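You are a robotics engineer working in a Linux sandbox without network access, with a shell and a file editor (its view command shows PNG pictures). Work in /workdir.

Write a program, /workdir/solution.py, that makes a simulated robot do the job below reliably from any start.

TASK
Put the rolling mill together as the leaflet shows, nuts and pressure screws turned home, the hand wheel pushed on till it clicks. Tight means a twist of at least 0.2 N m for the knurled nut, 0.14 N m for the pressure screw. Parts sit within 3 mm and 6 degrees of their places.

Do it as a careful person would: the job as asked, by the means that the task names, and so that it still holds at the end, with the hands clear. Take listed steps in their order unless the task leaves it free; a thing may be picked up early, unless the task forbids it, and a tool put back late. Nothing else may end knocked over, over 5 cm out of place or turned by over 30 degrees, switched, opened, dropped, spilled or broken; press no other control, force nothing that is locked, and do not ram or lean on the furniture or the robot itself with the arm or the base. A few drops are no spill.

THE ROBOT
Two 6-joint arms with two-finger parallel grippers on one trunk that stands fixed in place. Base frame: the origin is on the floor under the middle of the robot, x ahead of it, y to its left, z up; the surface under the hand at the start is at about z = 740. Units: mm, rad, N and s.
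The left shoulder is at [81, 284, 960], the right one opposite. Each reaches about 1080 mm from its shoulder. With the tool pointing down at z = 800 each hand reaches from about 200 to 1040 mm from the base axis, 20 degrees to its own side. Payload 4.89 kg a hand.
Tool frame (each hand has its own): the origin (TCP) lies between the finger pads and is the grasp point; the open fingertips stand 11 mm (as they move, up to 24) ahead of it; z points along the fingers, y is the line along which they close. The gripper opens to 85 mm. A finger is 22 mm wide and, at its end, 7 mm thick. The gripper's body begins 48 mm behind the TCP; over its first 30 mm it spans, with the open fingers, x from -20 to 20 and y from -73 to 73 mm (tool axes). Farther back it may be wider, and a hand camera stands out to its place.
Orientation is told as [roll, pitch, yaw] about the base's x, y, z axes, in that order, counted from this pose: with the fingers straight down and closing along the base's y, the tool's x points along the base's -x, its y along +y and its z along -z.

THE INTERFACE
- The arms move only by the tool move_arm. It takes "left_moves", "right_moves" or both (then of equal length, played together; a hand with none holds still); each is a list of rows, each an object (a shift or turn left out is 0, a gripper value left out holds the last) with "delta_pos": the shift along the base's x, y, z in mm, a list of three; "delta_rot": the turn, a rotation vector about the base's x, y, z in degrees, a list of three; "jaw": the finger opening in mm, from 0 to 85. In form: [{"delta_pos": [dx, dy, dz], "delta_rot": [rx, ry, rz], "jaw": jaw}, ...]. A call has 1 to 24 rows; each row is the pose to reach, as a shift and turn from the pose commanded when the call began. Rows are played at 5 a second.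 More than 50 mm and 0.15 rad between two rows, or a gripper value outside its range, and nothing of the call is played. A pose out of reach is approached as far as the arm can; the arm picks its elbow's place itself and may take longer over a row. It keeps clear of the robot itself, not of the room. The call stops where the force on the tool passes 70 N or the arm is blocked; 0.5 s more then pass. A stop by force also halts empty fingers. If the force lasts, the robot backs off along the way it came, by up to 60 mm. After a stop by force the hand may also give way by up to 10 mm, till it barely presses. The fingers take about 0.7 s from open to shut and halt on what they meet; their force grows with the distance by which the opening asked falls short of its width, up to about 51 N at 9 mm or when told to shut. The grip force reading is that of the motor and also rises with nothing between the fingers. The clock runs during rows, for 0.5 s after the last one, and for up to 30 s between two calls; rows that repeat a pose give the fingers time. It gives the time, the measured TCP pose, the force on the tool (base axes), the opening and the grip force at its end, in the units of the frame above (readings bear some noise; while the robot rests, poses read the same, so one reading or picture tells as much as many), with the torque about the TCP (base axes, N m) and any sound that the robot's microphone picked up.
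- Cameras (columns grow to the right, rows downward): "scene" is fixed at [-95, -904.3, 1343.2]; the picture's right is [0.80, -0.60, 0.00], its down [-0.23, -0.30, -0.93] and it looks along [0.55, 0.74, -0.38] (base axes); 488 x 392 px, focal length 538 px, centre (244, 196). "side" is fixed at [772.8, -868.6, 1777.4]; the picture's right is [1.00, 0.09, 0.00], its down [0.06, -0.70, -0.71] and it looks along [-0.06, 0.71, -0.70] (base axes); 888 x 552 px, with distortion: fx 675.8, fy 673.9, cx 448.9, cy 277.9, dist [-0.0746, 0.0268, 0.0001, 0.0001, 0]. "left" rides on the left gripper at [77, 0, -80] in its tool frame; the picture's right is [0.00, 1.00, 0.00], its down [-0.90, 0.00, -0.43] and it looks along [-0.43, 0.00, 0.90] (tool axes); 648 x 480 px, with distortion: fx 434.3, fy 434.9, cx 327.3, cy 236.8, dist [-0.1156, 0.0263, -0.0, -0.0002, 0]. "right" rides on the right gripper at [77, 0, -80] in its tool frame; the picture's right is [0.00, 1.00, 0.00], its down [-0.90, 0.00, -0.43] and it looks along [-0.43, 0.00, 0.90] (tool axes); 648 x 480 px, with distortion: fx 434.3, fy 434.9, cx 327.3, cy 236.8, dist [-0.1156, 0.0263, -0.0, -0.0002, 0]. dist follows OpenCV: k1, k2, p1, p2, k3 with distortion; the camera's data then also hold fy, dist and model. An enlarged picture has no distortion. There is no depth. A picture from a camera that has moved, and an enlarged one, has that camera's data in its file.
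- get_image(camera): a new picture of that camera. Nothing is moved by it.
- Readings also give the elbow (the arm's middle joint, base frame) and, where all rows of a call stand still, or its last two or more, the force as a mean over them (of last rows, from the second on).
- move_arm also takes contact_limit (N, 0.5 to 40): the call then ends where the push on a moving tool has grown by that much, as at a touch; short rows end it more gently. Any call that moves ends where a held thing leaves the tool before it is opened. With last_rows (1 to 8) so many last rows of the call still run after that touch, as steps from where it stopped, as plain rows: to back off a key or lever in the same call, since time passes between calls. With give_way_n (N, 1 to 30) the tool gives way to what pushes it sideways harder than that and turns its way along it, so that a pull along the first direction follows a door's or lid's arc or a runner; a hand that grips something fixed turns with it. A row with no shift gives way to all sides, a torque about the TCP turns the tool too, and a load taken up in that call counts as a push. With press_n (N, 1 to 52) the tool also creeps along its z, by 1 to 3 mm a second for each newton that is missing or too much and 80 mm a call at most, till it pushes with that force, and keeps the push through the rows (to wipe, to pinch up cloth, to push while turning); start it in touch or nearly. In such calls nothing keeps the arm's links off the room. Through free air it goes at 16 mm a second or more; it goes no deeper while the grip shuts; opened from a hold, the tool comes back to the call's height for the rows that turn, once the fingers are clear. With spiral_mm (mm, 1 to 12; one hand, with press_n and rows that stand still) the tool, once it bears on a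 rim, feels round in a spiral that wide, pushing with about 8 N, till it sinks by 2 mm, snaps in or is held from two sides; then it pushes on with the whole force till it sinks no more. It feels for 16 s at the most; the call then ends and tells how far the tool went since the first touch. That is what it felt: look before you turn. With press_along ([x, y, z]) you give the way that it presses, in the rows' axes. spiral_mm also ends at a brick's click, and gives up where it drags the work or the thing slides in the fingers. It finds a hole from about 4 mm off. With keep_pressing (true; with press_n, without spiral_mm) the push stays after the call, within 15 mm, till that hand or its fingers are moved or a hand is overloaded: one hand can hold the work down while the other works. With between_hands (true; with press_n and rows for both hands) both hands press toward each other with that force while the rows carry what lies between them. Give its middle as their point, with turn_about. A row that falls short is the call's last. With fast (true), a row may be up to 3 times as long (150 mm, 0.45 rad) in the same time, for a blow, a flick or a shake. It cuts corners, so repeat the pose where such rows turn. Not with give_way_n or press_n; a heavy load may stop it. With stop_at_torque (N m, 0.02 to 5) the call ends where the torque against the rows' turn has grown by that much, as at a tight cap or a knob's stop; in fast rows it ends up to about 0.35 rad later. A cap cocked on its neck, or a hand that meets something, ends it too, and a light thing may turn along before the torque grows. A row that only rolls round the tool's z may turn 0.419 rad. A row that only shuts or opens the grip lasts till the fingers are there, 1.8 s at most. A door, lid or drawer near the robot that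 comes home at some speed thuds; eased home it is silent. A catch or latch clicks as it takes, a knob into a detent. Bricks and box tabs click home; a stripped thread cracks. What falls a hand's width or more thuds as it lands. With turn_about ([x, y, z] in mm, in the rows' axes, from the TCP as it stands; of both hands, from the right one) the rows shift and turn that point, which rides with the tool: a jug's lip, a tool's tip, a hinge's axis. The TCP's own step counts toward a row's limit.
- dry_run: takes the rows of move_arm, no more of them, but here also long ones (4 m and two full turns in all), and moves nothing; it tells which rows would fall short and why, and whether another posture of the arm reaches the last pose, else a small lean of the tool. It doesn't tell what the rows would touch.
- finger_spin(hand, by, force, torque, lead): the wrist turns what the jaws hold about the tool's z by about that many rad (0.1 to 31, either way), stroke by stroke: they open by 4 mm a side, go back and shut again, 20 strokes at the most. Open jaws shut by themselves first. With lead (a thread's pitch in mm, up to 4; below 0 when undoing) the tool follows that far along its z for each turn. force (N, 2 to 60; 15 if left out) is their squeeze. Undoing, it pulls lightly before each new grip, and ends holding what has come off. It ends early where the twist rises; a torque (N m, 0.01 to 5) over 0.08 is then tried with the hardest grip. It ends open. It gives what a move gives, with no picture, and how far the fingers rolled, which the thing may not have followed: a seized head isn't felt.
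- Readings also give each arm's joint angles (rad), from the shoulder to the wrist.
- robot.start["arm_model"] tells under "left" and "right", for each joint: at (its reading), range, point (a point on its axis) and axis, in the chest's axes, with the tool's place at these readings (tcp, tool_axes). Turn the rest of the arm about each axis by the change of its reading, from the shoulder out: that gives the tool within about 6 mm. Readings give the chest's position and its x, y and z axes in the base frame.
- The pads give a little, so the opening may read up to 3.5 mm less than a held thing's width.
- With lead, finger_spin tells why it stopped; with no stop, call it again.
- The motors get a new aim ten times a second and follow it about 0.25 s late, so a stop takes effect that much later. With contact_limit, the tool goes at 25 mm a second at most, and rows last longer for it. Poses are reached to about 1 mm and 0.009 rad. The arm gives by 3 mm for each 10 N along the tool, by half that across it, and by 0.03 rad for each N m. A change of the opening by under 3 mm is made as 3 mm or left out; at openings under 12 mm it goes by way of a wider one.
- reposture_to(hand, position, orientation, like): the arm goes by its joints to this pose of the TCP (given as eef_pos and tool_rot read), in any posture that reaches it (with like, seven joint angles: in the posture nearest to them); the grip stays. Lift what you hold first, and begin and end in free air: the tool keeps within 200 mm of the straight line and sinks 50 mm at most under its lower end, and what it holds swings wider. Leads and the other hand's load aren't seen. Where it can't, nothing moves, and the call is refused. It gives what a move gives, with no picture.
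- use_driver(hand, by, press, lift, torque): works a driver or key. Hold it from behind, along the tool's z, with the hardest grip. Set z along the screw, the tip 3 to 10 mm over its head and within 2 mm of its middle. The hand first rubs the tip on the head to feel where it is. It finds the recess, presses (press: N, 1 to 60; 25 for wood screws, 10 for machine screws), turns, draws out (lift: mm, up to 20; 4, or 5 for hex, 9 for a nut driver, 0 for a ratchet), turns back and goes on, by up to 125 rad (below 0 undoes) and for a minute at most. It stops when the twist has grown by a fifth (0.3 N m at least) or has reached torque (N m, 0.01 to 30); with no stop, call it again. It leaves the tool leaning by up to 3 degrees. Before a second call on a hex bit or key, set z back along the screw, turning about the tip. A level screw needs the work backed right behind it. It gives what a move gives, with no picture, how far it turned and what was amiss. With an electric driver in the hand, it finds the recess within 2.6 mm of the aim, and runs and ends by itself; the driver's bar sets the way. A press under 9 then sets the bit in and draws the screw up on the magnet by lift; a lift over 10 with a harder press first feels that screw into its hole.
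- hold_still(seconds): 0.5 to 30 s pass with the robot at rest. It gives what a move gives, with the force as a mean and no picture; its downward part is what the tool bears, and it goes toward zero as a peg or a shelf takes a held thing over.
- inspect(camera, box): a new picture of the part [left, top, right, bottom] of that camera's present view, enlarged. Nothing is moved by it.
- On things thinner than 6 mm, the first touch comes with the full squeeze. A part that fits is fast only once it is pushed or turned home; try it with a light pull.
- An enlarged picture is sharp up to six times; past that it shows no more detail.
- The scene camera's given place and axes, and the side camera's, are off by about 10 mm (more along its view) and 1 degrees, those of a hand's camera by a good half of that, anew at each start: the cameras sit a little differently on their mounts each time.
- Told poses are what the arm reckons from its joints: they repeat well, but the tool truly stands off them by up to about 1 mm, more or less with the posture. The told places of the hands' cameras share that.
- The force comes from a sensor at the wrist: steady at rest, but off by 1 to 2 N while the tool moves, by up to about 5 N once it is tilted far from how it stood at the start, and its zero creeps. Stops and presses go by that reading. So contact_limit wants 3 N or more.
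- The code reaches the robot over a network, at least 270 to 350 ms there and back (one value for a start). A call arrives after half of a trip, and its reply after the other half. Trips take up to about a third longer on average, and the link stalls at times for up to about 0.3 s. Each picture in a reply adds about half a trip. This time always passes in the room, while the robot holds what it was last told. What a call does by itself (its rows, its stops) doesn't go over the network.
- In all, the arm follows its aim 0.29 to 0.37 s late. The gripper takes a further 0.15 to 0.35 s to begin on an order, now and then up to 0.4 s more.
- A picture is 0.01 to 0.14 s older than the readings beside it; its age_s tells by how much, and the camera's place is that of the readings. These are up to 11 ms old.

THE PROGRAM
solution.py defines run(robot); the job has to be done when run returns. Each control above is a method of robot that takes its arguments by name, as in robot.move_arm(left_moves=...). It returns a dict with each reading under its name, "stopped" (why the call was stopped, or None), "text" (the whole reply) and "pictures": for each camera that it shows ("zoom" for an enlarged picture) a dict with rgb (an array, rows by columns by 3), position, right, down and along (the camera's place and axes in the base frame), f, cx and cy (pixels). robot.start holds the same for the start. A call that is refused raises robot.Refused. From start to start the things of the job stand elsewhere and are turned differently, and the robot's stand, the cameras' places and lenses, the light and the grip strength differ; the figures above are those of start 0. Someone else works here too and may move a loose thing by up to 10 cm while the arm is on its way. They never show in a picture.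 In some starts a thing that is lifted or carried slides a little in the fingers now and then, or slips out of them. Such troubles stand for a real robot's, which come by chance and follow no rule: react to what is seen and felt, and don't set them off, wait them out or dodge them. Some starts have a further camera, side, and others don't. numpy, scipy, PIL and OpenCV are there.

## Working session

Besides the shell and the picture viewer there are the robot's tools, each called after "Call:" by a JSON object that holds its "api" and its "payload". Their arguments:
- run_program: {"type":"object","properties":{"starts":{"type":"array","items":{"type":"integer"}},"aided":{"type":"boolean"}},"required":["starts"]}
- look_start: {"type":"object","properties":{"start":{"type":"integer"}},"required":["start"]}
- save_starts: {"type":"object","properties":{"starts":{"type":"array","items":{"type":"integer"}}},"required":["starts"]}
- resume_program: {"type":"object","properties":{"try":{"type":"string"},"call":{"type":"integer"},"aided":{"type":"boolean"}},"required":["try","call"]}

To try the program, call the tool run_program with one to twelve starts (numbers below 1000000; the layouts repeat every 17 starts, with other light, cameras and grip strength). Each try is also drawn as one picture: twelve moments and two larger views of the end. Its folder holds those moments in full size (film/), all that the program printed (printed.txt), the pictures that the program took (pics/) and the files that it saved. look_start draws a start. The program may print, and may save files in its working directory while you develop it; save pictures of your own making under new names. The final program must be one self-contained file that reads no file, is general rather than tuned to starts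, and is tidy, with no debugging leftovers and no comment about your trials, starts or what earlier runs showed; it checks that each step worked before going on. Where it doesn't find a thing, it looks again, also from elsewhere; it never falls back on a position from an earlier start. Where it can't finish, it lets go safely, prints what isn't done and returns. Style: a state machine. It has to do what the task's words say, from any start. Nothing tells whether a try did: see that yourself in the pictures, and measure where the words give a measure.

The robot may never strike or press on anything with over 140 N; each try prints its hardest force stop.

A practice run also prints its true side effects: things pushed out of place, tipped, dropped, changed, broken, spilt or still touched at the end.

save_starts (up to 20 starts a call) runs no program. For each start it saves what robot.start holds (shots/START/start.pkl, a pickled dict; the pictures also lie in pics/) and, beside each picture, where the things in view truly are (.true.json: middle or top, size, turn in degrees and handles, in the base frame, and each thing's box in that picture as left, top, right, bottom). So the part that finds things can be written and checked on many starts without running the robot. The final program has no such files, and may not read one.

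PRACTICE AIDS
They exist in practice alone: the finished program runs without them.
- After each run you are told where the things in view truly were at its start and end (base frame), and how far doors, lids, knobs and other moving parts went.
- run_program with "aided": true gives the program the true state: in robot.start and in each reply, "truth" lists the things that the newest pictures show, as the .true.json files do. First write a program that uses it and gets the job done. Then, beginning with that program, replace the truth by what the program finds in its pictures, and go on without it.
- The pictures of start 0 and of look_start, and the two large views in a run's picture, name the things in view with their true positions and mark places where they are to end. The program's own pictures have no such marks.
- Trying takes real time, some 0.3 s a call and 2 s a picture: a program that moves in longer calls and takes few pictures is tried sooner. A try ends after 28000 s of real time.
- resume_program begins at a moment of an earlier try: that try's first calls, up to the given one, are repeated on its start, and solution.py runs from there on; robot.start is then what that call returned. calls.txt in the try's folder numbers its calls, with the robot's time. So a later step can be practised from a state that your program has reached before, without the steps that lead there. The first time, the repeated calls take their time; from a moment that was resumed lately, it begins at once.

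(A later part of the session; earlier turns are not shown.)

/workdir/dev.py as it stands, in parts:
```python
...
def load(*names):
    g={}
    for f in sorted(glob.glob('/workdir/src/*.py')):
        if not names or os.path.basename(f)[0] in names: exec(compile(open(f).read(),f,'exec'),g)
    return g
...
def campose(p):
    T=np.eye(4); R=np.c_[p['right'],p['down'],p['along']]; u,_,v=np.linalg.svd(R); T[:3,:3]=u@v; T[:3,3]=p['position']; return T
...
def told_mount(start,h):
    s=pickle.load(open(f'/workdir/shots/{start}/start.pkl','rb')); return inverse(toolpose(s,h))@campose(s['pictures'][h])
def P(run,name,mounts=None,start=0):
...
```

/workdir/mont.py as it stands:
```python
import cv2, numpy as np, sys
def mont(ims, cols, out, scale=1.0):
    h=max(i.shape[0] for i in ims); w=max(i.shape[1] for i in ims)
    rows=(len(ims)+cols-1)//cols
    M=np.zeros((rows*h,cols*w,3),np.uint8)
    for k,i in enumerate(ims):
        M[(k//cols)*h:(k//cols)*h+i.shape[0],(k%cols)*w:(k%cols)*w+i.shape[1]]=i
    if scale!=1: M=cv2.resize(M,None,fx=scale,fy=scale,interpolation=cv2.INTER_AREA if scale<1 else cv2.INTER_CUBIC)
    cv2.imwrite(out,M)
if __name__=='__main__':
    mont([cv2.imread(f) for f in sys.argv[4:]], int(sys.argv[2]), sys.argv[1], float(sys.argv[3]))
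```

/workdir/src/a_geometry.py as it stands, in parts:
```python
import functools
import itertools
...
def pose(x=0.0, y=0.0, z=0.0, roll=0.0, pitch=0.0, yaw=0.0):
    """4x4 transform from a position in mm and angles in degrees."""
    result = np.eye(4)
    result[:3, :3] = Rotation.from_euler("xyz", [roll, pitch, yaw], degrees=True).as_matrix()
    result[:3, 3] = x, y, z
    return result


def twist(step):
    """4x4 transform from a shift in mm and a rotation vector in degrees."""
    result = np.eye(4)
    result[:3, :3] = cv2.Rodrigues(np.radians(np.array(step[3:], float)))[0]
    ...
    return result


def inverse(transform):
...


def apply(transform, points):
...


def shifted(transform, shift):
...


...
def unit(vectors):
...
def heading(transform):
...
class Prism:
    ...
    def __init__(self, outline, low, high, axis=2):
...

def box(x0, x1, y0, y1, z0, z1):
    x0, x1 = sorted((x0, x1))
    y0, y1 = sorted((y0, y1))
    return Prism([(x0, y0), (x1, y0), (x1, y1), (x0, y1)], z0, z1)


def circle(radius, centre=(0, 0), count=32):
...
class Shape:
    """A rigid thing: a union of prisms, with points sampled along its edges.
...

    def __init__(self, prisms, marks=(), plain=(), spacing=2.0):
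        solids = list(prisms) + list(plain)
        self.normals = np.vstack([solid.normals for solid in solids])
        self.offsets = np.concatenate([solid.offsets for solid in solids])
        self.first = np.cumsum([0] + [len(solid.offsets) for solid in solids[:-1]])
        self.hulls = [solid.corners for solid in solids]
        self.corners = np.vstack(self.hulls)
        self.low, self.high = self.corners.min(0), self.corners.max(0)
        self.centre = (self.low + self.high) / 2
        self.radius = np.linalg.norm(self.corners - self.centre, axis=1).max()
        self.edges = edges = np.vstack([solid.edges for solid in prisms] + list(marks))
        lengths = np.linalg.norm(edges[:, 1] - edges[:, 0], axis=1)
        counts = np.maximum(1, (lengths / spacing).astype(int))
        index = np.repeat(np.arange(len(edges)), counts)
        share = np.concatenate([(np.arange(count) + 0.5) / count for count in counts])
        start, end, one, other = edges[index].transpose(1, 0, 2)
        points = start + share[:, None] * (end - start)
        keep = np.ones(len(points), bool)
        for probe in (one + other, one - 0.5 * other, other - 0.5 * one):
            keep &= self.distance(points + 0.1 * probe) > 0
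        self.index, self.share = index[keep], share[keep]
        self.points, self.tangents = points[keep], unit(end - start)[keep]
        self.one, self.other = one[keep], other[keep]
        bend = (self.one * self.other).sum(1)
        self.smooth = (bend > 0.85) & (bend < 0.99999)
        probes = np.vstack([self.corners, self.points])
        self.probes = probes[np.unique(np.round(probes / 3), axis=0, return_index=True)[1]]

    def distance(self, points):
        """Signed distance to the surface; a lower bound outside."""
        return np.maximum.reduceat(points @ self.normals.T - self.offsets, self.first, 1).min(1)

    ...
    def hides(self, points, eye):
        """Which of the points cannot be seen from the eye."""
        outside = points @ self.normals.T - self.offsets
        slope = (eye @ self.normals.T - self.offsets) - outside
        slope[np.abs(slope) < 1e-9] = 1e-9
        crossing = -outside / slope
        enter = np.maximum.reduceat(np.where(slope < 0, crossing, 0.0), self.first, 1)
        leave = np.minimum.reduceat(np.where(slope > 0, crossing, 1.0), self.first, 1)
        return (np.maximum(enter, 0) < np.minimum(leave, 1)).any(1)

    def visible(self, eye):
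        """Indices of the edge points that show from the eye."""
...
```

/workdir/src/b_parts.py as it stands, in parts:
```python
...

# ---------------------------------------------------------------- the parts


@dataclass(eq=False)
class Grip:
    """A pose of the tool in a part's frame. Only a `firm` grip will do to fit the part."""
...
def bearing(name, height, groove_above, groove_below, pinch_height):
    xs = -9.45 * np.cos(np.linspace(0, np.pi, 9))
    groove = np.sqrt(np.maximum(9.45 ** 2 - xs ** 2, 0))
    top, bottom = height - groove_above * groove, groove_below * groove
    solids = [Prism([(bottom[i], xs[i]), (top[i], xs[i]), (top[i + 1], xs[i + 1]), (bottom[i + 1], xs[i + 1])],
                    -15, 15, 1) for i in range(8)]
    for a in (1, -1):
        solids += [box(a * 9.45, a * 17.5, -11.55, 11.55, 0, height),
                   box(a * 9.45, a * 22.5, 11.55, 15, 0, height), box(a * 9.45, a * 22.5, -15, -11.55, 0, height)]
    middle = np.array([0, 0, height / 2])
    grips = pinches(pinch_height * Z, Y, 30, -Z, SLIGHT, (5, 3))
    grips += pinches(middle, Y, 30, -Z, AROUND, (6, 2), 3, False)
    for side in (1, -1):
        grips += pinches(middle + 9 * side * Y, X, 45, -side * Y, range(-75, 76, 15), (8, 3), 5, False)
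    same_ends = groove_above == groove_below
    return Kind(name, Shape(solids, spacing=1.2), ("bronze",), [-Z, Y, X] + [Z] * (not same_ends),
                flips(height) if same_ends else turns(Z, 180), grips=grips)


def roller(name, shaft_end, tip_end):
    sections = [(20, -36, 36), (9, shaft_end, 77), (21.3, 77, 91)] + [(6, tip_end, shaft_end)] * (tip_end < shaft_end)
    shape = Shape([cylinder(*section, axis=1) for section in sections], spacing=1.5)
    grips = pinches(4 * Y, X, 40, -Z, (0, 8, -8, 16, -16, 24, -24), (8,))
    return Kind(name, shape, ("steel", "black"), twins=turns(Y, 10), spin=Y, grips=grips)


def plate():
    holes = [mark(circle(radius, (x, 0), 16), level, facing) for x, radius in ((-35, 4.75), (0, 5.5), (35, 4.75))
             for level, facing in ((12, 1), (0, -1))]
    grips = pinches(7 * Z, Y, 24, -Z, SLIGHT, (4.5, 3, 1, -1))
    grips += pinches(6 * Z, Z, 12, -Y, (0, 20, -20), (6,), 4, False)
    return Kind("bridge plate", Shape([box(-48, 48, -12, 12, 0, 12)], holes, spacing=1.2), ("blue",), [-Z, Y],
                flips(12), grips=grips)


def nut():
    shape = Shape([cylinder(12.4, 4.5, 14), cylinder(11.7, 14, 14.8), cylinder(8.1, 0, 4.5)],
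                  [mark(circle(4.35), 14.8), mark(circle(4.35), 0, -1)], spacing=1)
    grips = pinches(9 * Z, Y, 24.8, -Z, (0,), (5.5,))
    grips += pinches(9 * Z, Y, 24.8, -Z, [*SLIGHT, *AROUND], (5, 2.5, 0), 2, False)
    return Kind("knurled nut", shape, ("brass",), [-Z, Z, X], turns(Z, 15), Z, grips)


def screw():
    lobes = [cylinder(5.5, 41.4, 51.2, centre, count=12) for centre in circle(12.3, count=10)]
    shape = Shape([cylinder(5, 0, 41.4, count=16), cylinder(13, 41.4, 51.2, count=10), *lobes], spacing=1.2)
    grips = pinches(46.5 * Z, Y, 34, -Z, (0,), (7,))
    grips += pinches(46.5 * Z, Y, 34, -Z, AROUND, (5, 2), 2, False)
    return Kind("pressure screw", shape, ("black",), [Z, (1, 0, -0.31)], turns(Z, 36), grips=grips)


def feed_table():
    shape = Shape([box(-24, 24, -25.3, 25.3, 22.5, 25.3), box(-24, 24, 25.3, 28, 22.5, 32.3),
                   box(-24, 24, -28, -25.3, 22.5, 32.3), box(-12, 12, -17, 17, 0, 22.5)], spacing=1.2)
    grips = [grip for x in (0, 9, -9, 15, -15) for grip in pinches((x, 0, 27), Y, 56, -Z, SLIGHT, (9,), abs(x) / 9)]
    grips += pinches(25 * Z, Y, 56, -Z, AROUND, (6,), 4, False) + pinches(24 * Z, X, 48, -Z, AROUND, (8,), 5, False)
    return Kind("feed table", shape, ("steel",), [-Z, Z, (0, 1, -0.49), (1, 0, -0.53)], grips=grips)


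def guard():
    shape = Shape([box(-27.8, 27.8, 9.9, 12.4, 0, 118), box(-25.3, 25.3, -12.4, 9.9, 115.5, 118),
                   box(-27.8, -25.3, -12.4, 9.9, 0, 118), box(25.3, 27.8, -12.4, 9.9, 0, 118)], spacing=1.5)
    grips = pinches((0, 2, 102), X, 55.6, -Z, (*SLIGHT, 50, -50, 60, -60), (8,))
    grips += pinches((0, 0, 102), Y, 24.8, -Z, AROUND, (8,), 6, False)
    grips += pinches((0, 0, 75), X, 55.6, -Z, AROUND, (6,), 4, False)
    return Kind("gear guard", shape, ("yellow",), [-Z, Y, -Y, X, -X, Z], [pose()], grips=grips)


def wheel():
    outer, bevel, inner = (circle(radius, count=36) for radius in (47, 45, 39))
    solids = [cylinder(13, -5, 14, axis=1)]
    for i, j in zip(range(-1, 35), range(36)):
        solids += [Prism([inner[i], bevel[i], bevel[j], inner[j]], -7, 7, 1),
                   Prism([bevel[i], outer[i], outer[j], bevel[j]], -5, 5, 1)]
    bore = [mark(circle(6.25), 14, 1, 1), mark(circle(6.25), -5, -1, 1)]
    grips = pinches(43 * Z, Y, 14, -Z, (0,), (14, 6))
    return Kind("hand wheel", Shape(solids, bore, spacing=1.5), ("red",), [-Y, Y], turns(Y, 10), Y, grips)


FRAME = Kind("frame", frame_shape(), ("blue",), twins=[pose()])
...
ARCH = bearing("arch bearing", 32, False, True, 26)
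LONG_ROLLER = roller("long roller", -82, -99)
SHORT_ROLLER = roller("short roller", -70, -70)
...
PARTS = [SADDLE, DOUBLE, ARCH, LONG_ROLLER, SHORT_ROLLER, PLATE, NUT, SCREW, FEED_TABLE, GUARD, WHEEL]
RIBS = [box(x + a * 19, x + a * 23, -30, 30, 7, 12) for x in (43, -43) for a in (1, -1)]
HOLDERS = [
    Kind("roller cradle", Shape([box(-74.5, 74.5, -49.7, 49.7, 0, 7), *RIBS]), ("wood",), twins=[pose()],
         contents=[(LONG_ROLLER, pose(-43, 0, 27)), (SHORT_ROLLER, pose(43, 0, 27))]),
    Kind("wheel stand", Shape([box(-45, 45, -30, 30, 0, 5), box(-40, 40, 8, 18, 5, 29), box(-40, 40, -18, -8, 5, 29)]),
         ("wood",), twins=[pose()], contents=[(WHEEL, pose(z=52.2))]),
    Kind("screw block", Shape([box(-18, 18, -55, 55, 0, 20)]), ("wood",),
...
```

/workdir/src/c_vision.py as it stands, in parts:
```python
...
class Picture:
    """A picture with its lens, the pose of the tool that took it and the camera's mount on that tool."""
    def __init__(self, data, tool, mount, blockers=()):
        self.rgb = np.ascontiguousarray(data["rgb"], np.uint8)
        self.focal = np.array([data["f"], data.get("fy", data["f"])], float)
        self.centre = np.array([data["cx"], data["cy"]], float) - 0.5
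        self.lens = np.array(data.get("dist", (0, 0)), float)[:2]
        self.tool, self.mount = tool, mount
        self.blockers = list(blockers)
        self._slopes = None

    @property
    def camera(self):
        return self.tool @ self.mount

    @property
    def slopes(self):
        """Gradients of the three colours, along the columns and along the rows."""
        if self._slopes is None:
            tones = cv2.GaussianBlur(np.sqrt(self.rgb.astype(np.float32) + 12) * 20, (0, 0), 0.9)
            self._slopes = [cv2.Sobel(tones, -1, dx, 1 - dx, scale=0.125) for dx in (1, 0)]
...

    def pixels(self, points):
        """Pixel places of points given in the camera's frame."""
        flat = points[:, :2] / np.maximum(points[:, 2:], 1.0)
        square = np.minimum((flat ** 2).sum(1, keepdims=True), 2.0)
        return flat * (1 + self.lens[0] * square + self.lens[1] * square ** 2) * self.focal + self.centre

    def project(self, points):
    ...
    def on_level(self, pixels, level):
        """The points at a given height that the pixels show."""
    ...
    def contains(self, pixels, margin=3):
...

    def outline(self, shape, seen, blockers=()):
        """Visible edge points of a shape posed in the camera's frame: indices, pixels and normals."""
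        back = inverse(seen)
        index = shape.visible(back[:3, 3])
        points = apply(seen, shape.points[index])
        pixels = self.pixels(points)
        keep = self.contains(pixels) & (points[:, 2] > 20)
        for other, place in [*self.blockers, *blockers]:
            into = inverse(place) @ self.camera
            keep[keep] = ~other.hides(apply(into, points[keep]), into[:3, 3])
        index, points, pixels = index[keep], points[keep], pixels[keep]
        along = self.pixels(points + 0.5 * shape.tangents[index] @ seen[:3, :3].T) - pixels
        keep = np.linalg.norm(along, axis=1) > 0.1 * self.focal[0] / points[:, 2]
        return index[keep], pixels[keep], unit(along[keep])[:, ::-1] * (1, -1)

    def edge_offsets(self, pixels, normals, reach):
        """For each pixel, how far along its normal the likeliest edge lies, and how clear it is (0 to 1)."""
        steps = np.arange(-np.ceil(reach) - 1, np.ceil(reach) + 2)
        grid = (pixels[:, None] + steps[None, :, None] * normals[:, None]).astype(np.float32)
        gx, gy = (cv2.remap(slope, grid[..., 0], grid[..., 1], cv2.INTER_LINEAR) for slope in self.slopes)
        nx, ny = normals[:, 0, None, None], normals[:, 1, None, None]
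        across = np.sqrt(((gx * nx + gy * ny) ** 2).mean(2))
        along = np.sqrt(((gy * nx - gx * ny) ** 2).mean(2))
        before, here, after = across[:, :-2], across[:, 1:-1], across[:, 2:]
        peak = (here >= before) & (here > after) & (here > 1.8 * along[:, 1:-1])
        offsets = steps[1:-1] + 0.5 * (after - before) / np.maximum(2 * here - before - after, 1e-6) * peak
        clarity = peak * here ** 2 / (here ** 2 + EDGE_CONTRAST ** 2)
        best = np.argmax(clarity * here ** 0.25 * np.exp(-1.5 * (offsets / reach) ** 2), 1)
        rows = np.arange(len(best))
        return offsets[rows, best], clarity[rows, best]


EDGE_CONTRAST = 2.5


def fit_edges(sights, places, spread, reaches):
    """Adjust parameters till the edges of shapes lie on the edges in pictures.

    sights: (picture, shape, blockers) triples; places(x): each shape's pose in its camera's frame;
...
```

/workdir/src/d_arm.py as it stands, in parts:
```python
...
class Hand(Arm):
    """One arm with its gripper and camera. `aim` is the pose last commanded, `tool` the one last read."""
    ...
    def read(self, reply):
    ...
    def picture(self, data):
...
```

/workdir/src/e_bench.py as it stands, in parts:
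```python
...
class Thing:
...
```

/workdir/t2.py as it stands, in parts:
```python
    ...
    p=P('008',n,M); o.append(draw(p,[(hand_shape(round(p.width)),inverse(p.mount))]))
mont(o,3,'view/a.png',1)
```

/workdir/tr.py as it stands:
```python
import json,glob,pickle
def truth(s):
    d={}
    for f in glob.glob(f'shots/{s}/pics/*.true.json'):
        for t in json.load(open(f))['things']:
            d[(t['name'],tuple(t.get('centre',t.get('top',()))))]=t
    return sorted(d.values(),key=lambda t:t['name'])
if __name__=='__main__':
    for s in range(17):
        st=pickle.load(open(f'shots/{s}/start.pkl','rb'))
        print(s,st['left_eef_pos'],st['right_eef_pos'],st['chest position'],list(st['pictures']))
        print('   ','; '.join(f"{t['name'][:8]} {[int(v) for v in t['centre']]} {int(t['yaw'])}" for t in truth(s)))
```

View /workdir/view/b.png

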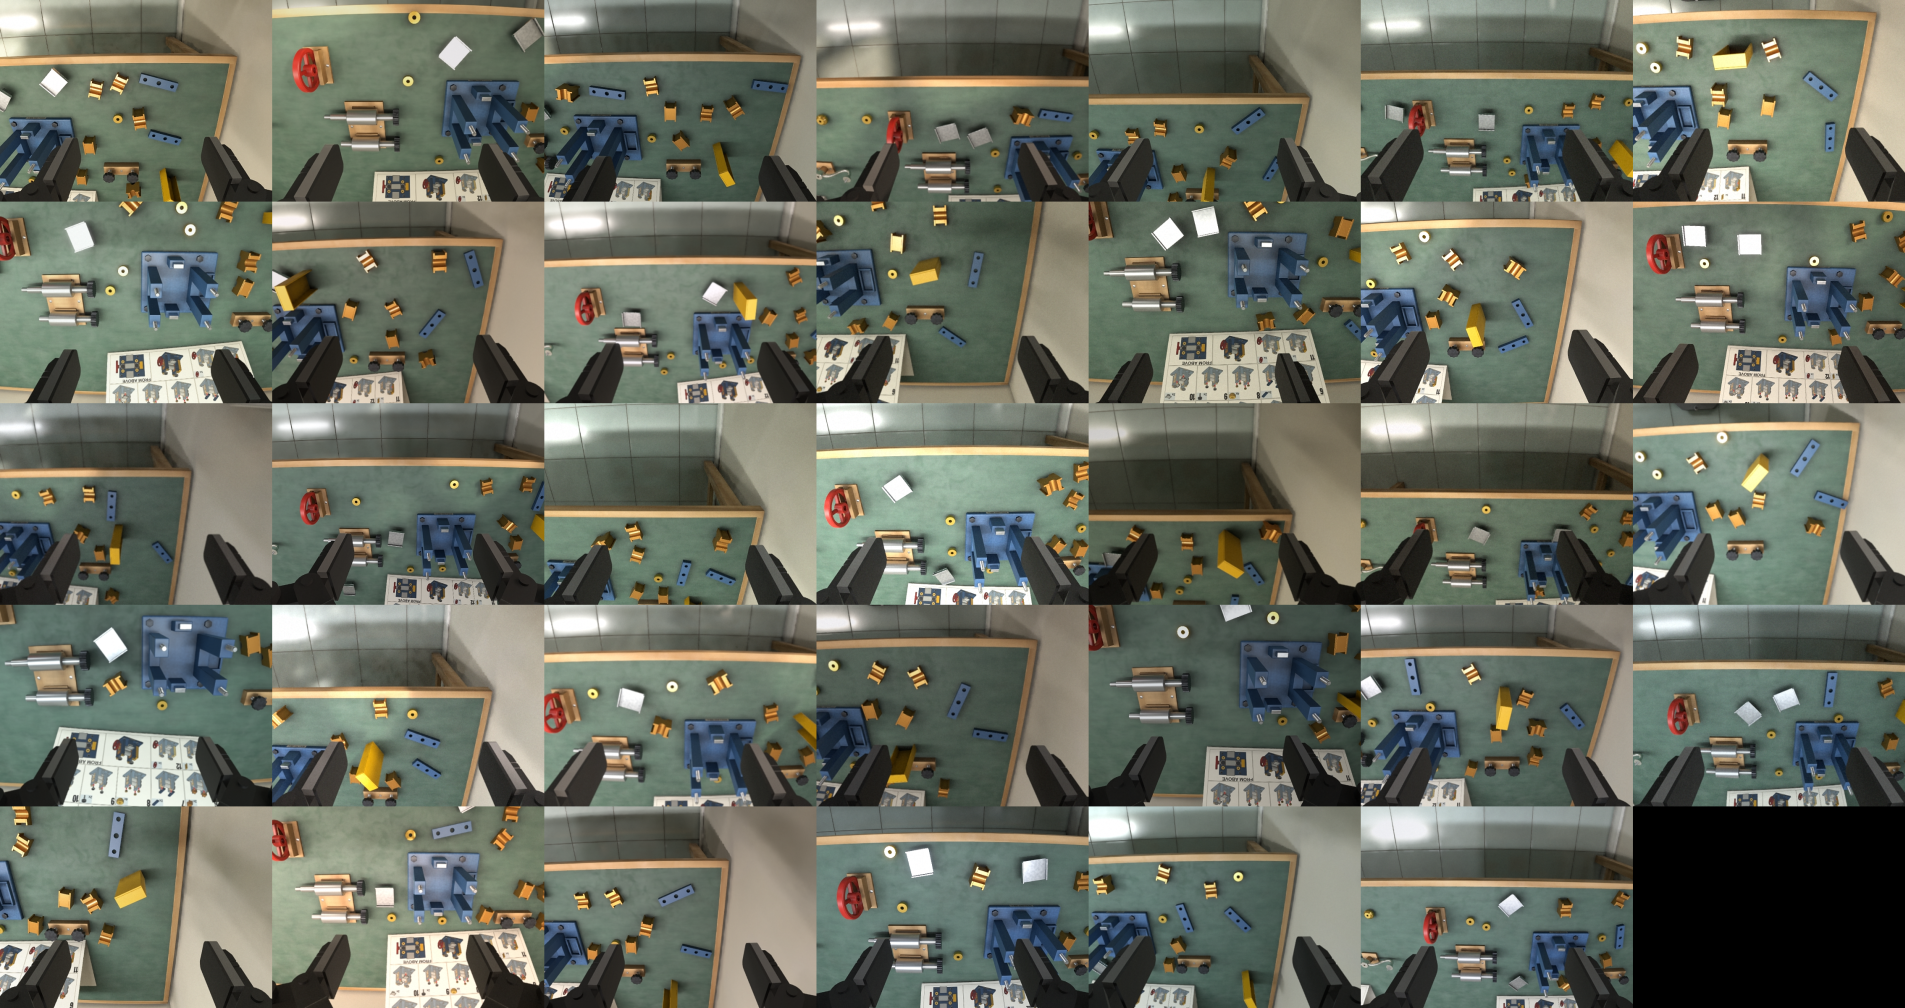

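```bash
cd /workdir && cat > t4.py <<'E'
from dev import *
from tr import truth
K={k.name:k for k in PARTS}
def truepose(t):
    k=K[t['name']]; yaw=t['yaw']+(90 if 'roller' not in t['name'] else 0)
    if 'short' in t['name']: yaw=0
    T=pose(*t['centre'],yaw=yaw); return k,T@pose(*-k.shape.centre)
def sil(p,shape,T):
    m=np.zeros(p.rgb.shape[:2],np.uint8)
    for h in shape.hulls:
        cv2.fillConvexPoly(m,cv2.convexHull(np.clip(p.project(apply(T,h)),-2000,2000).round().astype(np.int32)),1)
    return m
if __name__=='__main__':
  pts={}
  for s in range(17):
    st=pickle.load(open(f'shots/{s}/start.pkl','rb')); tt=truth(s)
    for c in ('left','right'):
        d=st['pictures'][c]; p=Picture(d,np.eye(4),campose(d))
        lr=[t for t in tt if t['name']=='long roller'][0]['centre']; F=pose(lr[0]-7,lr[1]+290,740)
        g=np.mgrid[-220:220:10,-500:500:10,0:1].reshape(3,-1).T; px=p.project(apply(F,g)); px=px[p.contains(px)].astype(int)
        L=np.log(cv2.GaussianBlur(p.rgb.astype(np.float32),(0,0),1)+6); C=np.dstack([L[...,0]-L[...,1],L[...,2]-L[...,1],L[...,1]])
        v=C[px[:,1],px[:,0]]; v=v[(v[:,0]<-.1)&(v[:,1]<.1)]; ref=np.median(v,0); print(s,c,ref,np.exp(ref[2]).round(),end=' | ')
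        C=C-ref
        pts.setdefault('table',[]).append(v[::20]-ref)
        for k,T in [truepose(t) for t in tt]+[(FRAME,F),(WHEEL,F@pose(-123,-384,52)),(HOLDERS[2],F@pose(104,240))]:
            m=cv2.erode(sil(p,k.shape,T),np.ones((9,9))); m[330:]=0
            v=C[m>0]
            if len(v): pts.setdefault(k.name.split()[-1],[]).append(v[np.random.randint(len(v),size=40)])
  o=[]
  for n,v in pts.items():
    v=np.vstack(v); im=np.full((400,400,3),255,np.uint8)
    for t in np.arange(-1.5,2.1,.5):
        cv2.line(im,(int(100+t*150),0),(int(100+t*150),400),(200,200,200) if t else (0,0,0)); cv2.line(im,(0,int(130-t*150)),(400,int(130-t*150)),(200,200,200) if t else (0,0,0))
    for a,b,l in v: cv2.circle(im,(int(100+a*150),int(130-b*150)),1,(int(np.clip(128-l*200,0,255)),0,int(np.clip(128+l*200,0,255))),-1)
    cv2.putText(im,n,(200,20),0,.7,(0,0,0),2); o.append(im)
  mont(o,5,'view/a.png',1)
E
export OMP_NUM_THREADS=1 OPENBLAS_NUM_THREADS=1; python3 t4.py
```

```text
0 left [-0.13 -0.19  4.78] 119.0 | 0 right [-0.13 -0.19  4.81] 122.0 | 1 left [-0.17 -0.12  4.58] 97.0 | 1 right [-0.13 -0.14  4.65] 105.0 | 2 left [-0.19 -0.14  4.59] 98.0 | 2 right [-0.18 -0.14  4.74] 114.0 | 3 left [-0.13 -0.15  5.02] 151.0 | 3 right [-0.15 -0.14  4.97] 144.0 | 4 left [-0.12 -0.16  4.64] 103.0 | 4 right [-0.12 -0.13  4.87] 130.0 | 5 left [-0.15 -0.16  4.65] 105.0 | 5 right [-0.16 -0.16  4.65] 105.0 | 6 left [-0.14 -0.12  4.86] 129.0 | 6 right [-0.13 -0.14  4.81] 123.0 | 7 left [-0.16 -0.1   4.54] 94.0 | 7 right [-0.16 -0.1   4.73] 113.0 | 8 left [-0.19 -0.14  4.83] 125.0 | 8 right [-0.17 -0.12  5.15] 172.0 | 9 left [-0.14 -0.19  4.53] 93.0 | 9 right [-0.14 -0.18  4.74] 115.0 | 10 left [-0.17 -0.1   5.01] 150.0 | 10 right [-0.22 -0.09  4.81] 122.0 | 11 left [-0.15 -0.1   4.85] 128.0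 | 11 right [-0.14 -0.12  4.9 ] 134.0 | 12 left [-0.14 -0.11  4.49] 89.0 | 12 right [-0.17 -0.11  4.53] 93.0 | 13 left [-0.16 -0.08  4.68] 107.0 | 13 right [-0.21 -0.08  4.76] 117.0 | 14 left [-0.14 -0.11  4.85] 128.0 | 14 right [-0.1  -0.18  4.89] 133.0 | 15 left [-0.13 -0.1   4.78] 119.0 | 15 right [-0.19 -0.06  4.82] 124.0 | 16 left [-0.21 -0.07  4.66] 106.0 | 16 right [-0.19 -0.06  4.79] 120.0 | 
```

View /workdir/view/a.png

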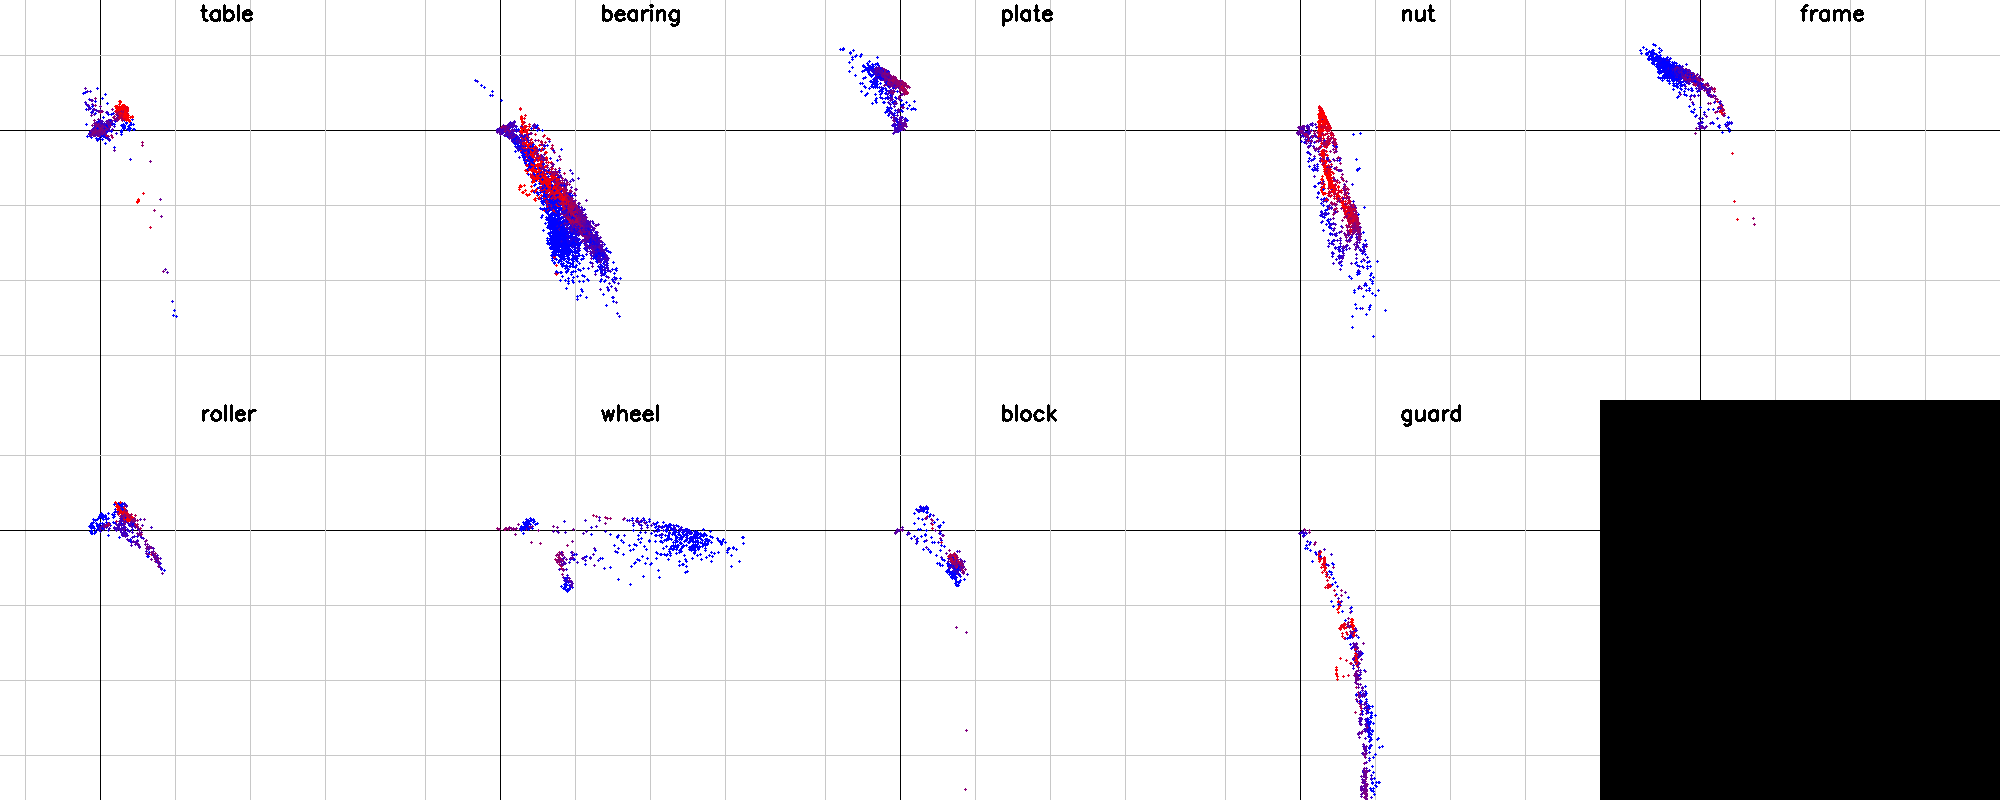

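```bash
cd /workdir && python3 - <<'E'
s=open('src/b_parts.py').read()
s=s.replace('''# ---------------------------------------------------------------- the parts

''','''# ---------------------------------------------------------------- the parts

GREEN, BLUE, RED, GOLD, GLARE, DARK, GREY = range(7)

''')
for a,b in (('("bronze",)','(GOLD, GLARE)'),('("steel", "black")','(GREY, GLARE, DARK)'),('("blue",)','(BLUE,)'),('("brass",)','(GOLD, GLARE)'),('("black",)','(DARK, GREY)'),('("steel",)','(GREY, GLARE)'),('("yellow",)','(GOLD, GLARE)'),('("red",)','(RED,)'),
  ('*RIBS]), ("wood",)','*RIBS]), (GOLD, GREY, GLARE, DARK)'),('("wood",), twins','(GOLD, RED), twins'),('("wood",)','(GOLD, DARK, GREY)')):
    s=s.replace(a,b)
open('src/b_parts.py','w').write(s)
s=open('src/c_vision.py').read()
s=s.replace('''        self._slopes = None

''','''
''')
a=s.index('    @property\n    def slopes'); b=s.index('    def pixels')
s=s[:a]+'''    @functools.cached_property
    def slopes(self):
        """Gradients of the three colours, along the columns and along the rows."""
        tones = cv2.GaussianBlur(np.sqrt(self.rgb.astype(np.float32) + 12) * 20, (0, 0), 0.9)
        return [cv2.Sobel(tones, -1, dx, 1 - dx, scale=0.125) for dx in (1, 0)]

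    @functools.cached_property
    def edge_maps(self):
        """For each of several directions, how clear an edge with that normal lies near each pixel."""
        gx, gy = self.slopes
        xx, xy, yy = ((a * b).mean(2) for a, b in ((gx, gx), (gx, gy), (gy, gy)))
        maps = []
        for angle in np.arange(DIRECTIONS) * np.pi / DIRECTIONS:
            c, s = float(np.cos(angle)), float(np.sin(angle))
            across = c * c * xx + 2 * c * s * xy + s * s * yy
            clarity = np.maximum(across - 3 * (xx + yy - across), 0) / (across + (2 * EDGE_CONTRAST) ** 2)
            maps.append(cv2.GaussianBlur(cv2.dilate(clarity, np.ones((3, 3))), (0, 0), 1.0))
        return np.array(maps)

    @functools.cached_property
    def paints(self):
        """The colour class of each pixel, judged against the green of the bench top."""
        tones = np.log(cv2.GaussianBlur(self.rgb.astype(np.float32), (0, 0), 1.2) + 6)
        tints = np.dstack([tones[..., 0] - tones[..., 1], tones[..., 2] - tones[..., 1], tones[..., 1]])
        green = np.array([-0.17, -0.13, 4.7])
        for width in (0.13, 0.08):
            near = np.hypot(*(tints[::4, ::4, :2] - green[:2]).transpose(2, 0, 1)) < width
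            if near.sum() > 200:
                green = np.median(tints[::4, ::4][near], 0)
        red, blue, light = (tints - green).transpose(2, 0, 1)
        return np.select([(np.hypot(red, blue) < 0.095) & (light > -0.9) & (light < 0.45), blue - 0.5 * red > 0.19,
                          (red > 0.7) & (blue > -0.4), blue < -0.11, light > 0.3, light < -0.45],
                         [GREEN, BLUE, RED, GOLD, GLARE, DARK], GREY)

'''+s[b:]
s=s.replace('''    def outline(self''','''    def silhouette(self, shape, place, margin=0):
        """The pixels that a shape covers, grown by a margin."""
        mask = np.zeros(self.rgb.shape[:2], np.uint8)
        seen = inverse(self.camera) @ place
        for corners in shape.hulls:
            points = apply(seen, corners)
            points = points[points[:, 2] > 10]
            if len(points) > 2:
                hull = cv2.convexHull(np.round(np.clip(self.pixels(points), -3000, 3000) * 4).astype(np.int32))
                cv2.fillConvexPoly(mask, hull, 1, shift=2)
        return grown(mask, margin)

    def outline(self''')
s=s.replace('''EDGE_CONTRAST = 2.5

''','''def grown(mask, margin):
    kernel = cv2.getStructuringElement(cv2.MORPH_ELLIPSE, (2 * abs(margin) + 1,) * 2)
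    return (cv2.dilate if margin > 0 else cv2.erode)(mask.astype(np.uint8), kernel) > 0

''')
s=s.replace('''vision

''','''vision

EDGE_CONTRAST = 2.5
DIRECTIONS = 12

''',1)
open('src/c_vision.py','w').write(s)
s=open('src/a_geometry.py').read()
s=s.replace('''    def __init__(self, prisms, marks=(), plain=(), spacing=2.0):
''','''    def __init__(self, prisms, marks=(), plain=(), spacing=2.0):
        self.prisms = prisms
''')
s=s.replace('''def box(x0''','''    def placed(self, transform):
        result = copy.copy(self)
        result.normals = self.normals @ transform[:3, :3].T
        result.offsets = self.offsets + result.normals @ transform[:3, 3]
        result.corners = apply(transform, self.corners)
        result.edges = self.edges @ transform[:3, :3].T
        result.edges[:, :2] += transform[:3, 3]
        return result


def box(x0''').replace('''1)])], 1)


    def placed''','''1)])], 1)

    def placed''').replace('import functools','import copy\nimport functools')
open('src/a_geometry.py','w').write(s)
E
cat > src/f_search.py <<'E'


# ---------------------------------------------------------------- finding things


def with_contents(holder):
    """A holder and what comes in it, as one thing to look for."""
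    prisms = [prism.placed(place) for kind, place in holder.contents for prism in kind.shape.prisms]
    return Shape([*holder.shape.prisms, *prisms], spacing=2.5)


LOOKS = {kind: with_contents(kind) if kind.contents else kind.shape for kind in [FRAME, *HOLDERS, *PARTS]}


def lying_poses(kind, rest):
    """The ways in which a kind can be turned on one of its resting faces, and their step in degrees."""
    if kind.spin is not None and abs(rest[2, :3] @ kind.spin) > 0.99:
        return [rest]
    upright = sum(abs(np.trace((rest @ twin @ inverse(rest))[2:3, 2:3]) - 1) < 1e-6 for twin in kind.twins)
    step = min(12.0, 280 / LOOKS[kind].radius)
    span = 360 / upright
    return [pose(yaw=yaw) @ rest for yaw in np.linspace(0, span, int(span / step) + 1, endpoint=False)]


def guesses(picture, kind, rest, region, level, count=2):
    """The likeliest places of a thing that lies on the table with its middle in a region of the picture."""
    shape = LOOKS[kind]
    middle = apply(rest, shape.centre)
    rows, columns = np.nonzero(region)
    stride = max(2, int(np.sqrt(len(rows) / 700)) + 1)
    keep = (rows % stride == 0) & (columns % stride == 0)
    if not keep.any():
        return []
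    spots = picture.on_level(np.c_[columns[keep], rows[keep]], level + middle[2])
    central = np.median(spots, 0)
    into = inverse(picture.camera)
    shifts = (spots - central) @ into[:3, :3].T
    painted = cv2.GaussianBlur(np.isin(picture.paints, kind.colours).astype(np.float32), (0, 0), 1.5)
    size = np.array(painted.shape[::-1])
    found = []
    for turned in lying_poses(kind, rest):
        place = shifted(turned, central - apply(turned, shape.centre))
        index, normals = picture.facing_edges(shape, into @ place)
        if len(index) < 12:
            continue
        chosen = np.linspace(0, len(index) - 1, 90).astype(int)
        index, normals = index[chosen], normals[chosen]
        bins = np.round(np.arctan2(normals[:, 1], normals[:, 0]) / np.pi * DIRECTIONS).astype(int) % DIRECTIONS
        points = apply(into @ place, np.vstack([shape.points[index], shape.core]))
        pixels = np.round(picture.pixels((points + shifts[:, None]).reshape(-1, 3))).astype(int)
        inside = ((pixels >= 0) & (pixels < size)).all(1).reshape(len(spots), -1)
        x, y = np.clip(pixels, 0, size - 1).reshape(len(spots), -1, 2).transpose(2, 0, 1)
        edges = (picture.edge_maps[bins, y[:, :90], x[:, :90]] * inside[:, :90]).mean(1)
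        scores = edges * (painted[y[:, 90:], x[:, 90:]] * inside[:, 90:]).mean(1)
        best = np.argmax(scores)
        found.append((scores[best], shifted(place, spots[best] - central)))
    return sorted(found, key=lambda pair: -pair[0])[:count]


def settle(pictures, shape, place, blockers=(), reaches=(4, 3, 2, 1.2, 0.7), spread=(5, 5, 0.6, 0.3, 0.3, 8)):
    """Fit the place of a thing to pictures. Returns it and the share of its edges that show there."""
    pivot = shifted(np.eye(4), apply(place, shape.centre))

    def at(x):
        return pivot @ twist(x) @ inverse(pivot) @ place

    cameras = [inverse(picture.camera) for picture in pictures]
    x, support, _ = fit_edges([(picture, shape, blockers) for picture in pictures],
                              lambda x: [camera @ at(x) for camera in cameras], spread, reaches)
    return at(x), max(support, default=0.0)


def likeness(picture, kind, place, support, hidden):
    """How well a thing at a place explains what the picture shows there, from 0 to 1."""
    covered = picture.silhouette(LOOKS[kind], place)
    inner, ring = grown(covered, -1) & ~hidden, grown(covered, 6) & ~grown(covered, 3) & ~hidden
    if inner.sum() < 40 or not ring.any():
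        return 0.0
    painted = np.isin(picture.paints, kind.colours)
    corners = picture.project(apply(place, LOOKS[kind].corners))
    shown = picture.contains(corners, 0).mean() * inner.sum() / grown(covered, -1).sum()
    return support * painted[inner].mean() * (1 - 0.8 * painted[ring].mean()) * min(1.0, 0.3 + shown)


def identify(picture, kinds, region, level, hidden, blockers=(), upright=False):
    """The thing that best explains a patch of the picture, or None."""
    rough = []
    for kind in kinds:
        painted = region & np.isin(picture.paints, kind.colours)
        if painted.sum() > 0.15 * region.sum():
            for rest in kind.rests[:1] if upright else kind.rests:
                rough += [(score, kind, place) for score, place in guesses(picture, kind, rest, grown(painted, 2), level)]
    rough.sort(key=lambda entry: -entry[0])
    things = []
    for score, kind, place in rough[:8]:
        if score > 0.6 * rough[0][0]:
            place, support = settle([picture], LOOKS[kind], place, blockers)
            things.append(Thing(kind, place, score=likeness(picture, kind, place, support, hidden)))
    return max(things, key=lambda thing: thing.score, default=None)


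def patches(mask, least):
    """The connected parts of a mask that have at least so many pixels, the largest first."""
    count, labels, stats, _ = cv2.connectedComponentsWithStats(grown(grown(mask, -2), 2).astype(np.uint8))
    order = 1 + np.argsort(-stats[1:count, cv2.CC_STAT_AREA])
    return [labels == label for label in order if stats[label, cv2.CC_STAT_AREA] >= least]


def masked(picture, solids, margin):
    mask = np.zeros(picture.rgb.shape[:2], bool)
    for shape, place in solids:
        mask |= picture.silhouette(shape, place)
    return grown(mask, margin)


def find_frame(picture, level):
    """The mill's frame in a picture, or None."""
    for patch in patches(picture.paints == BLUE, 2500)[:1]:
        return identify(picture, [FRAME], grown(patch, 12), level, masked(picture, picture.blockers, 3))
    return None
E
python3 - <<'E'
s=open('/workdir/src/c_vision.py').read()
a=s.index('    def outline(self'); b=s.index('    def edge_offsets')
s=s[:a]+'''    def facing_edges(self, shape, seen):
        """Edge points that a shape, posed in the camera's frame, shows: their indices and normals in the picture."""
        index = shape.visible(inverse(seen)[:3, 3])
        points = apply(seen, shape.points[index])
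        along = self.pixels(points + 0.5 * shape.tangents[index] @ seen[:3, :3].T) - self.pixels(points)
        keep = (points[:, 2] > 20) & (np.linalg.norm(along, axis=1) * points[:, 2] > 0.1 * self.focal[0])
        return index[keep], unit(along[keep])[:, ::-1] * (1, -1)

    def outline(self, shape, seen, blockers=()):
        """Those of these points that lie in the picture and are not hidden: indices, pixels and normals."""
        index, normals = self.facing_edges(shape, seen)
        points = apply(seen, shape.points[index])
        pixels = self.pixels(points)
        keep = self.contains(pixels) & (np.abs(points[:, :2]).max(1, initial=0) < 1.1 * points[:, 2])
        for other, place in [*self.blockers, *blockers]:
            into = inverse(place) @ self.camera
            keep[keep] = ~other.hides(apply(into, points[keep]), into[:3, 3])
        return index[keep], pixels[keep], normals[keep]

'''+s[b:]
open('/workdir/src/c_vision.py','w').write(s)
s=open('/workdir/src/a_geometry.py').read()
s=s.replace('''    def distance(self, points):''','''    @functools.cached_property
    def core(self):
        """Some points spread through the inside."""
        points = np.random.default_rng(0).uniform(self.low, self.high, (1500, 3))
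        return points[self.distance(points) < 0][:40]

    def distance(self, points):''')
s=s.replace('''        outside = points @ self.normals.T - self.offsets
        slope =''','''        rays = points - eye
        share = np.clip(rays @ (self.centre - eye) / (rays ** 2).sum(1), 0, 1)
        hidden = np.linalg.norm(eye + share[:, None] * rays - self.centre, axis=1) < self.radius
        outside = points[hidden] @ self.normals.T - self.offsets
        slope =''').replace('''        return (np.maximum(enter, 0) < np.minimum(leave, 1)).any(1)''','''        hidden[hidden] = (np.maximum(enter, 0) < np.minimum(leave, 1)).any(1)
        return hidden''')
open('/workdir/src/a_geometry.py','w').write(s)
E
cat > t5.py <<'E'
from dev import *
from tr import truth
import time
class R: pass
o=[]
for s in range(17):
    r=R(); r.start=pickle.load(open(f'shots/{s}/start.pkl','rb'))
    lr=[t for t in truth(s) if t['name']=='long roller'][0]['centre']; F=np.array([lr[0]-7,lr[1]+290,740])
    for side in ('left','right'):
        h=Hand(r,side); p=h.picture(r.start['pictures'][side]); t=time.time()
        f=find_frame(p,740)
        print(s,side,None if f is None else (f.place[:3,3]-F,round(heading(f.place),1),round(f.score,2)),round(time.time()-t,1))
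E
export OMP_NUM_THREADS=1 OPENBLAS_NUM_THREADS=1; python3 t5.py
```

```text
0 left (array([ 2.39,  8.61, -0.11]), 0.5, np.float64(0.42)) 2.8
0 right (array([3.08, 3.11, 0.56]), 0.3, np.float64(0.59)) 3.2
1 left (array([11.45, -0.66,  0.14]), 0.1, np.float64(0.43)) 3.2
1 right (array([-76.74, -31.12,   0.01]), -4.3, np.float64(0.04)) 2.9
2 left (array([-53.31,   2.2 ,  -0.04]), 166.7, np.float64(0.02)) 2.6
2 right (array([-2.95, -8.94,  0.38]), -0.2, np.float64(0.6)) 3.1
3 left (array([-5.76,  5.19, -0.14]), 0.2, np.float64(0.62)) 3.2
3 right (array([6.07, 7.19, 0.55]), 0.2, np.float64(0.59)) 3.1
4 left (array([ 1.23, -4.17,  0.02]), 0.3, np.float64(0.47)) 3.5
4 right (array([-1.85,  6.  ,  0.37]), 0.4, np.float64(0.56)) 3.6
5 left (array([-2.13,  3.39,  0.13]), -1.0, np.float64(0.44)) 3.2
5 right (array([ 12.66, -10.81,  -0.66]), 0.1, np.float64(0.7)) 3.4
6 left (array([-7.06, -6.77,  0.32]), 0.5, np.float64(0.56)) 3.1
6 right (array([-1.25, -0.56,  0.19]), -0.5, np.float64(0.54)) 3.4
7 left (array([-4.97,  9.81, -0.18]), -0.4, np.float64(0.42)) 3.0
7 right (array([ 1.6 , -0.53, -0.4 ]), -0.5, np.float64(0.63)) 3.3
8 left (array([-58.77,   4.45,   0.  ]), 171.2, np.float64(0.01)) 2.3
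8 right (array([-7.49, -1.38,  0.51]), 0.2, np.float64(0.75)) 2.7
9 left None 0.0
9 right (array([-8.72, -8.2 , -0.24]), -0.9, np.float64(0.48)) 2.5
10 left (array([ 3.83,  8.12, -0.33]), 0.9, np.float64(0.67)) 2.8
10 right (array([ 5.93, -7.35, -0.12]), 2.5, np.float64(0.26)) 2.7
11 left (array([ 0.83, -0.91, -0.06]), -95.2, np.float64(0.17)) 2.8
11 right (array([ 2.61, -4.23,  0.32]), 0.2, np.float64(0.46)) 3.0
12 left (array([-0.44,  3.15, -0.14]), -0.3, np.float64(0.33)) 3.1
12 right (array([-0.28, -7.05, -0.25]), 1.2, np.float64(0.28)) 2.7
13 left (array([ 0.67, -4.25,  0.04]), 179.6, np.float64(0.35)) 3.0
13 right (array([ 0.28,  4.86, -0.  ]), -0.3, np.float64(0.49)) 2.9
14 left (array([ 41.51, 164.67,   0.02]), 158.3, np.float64(0.02)) 3.0
14 right (array([ 3.45, -1.19, -0.12]), -0.1, np.float64(0.37)) 2.6
15 left (array([  8.41, 113.3 ,  -0.05]), 179.7, np.float64(0.17)) 2.5
15 right (array([-10.98,   6.4 ,  -0.03]), 13.7, np.float64(0.11)) 2.9
16 left (array([-5.69,  7.5 ,  0.03]), 0.3, np.float64(0.39)) 2.6
16 right (array([3.69, 1.58, 0.25]), -0.6, np.float64(0.63)) 2.5
```

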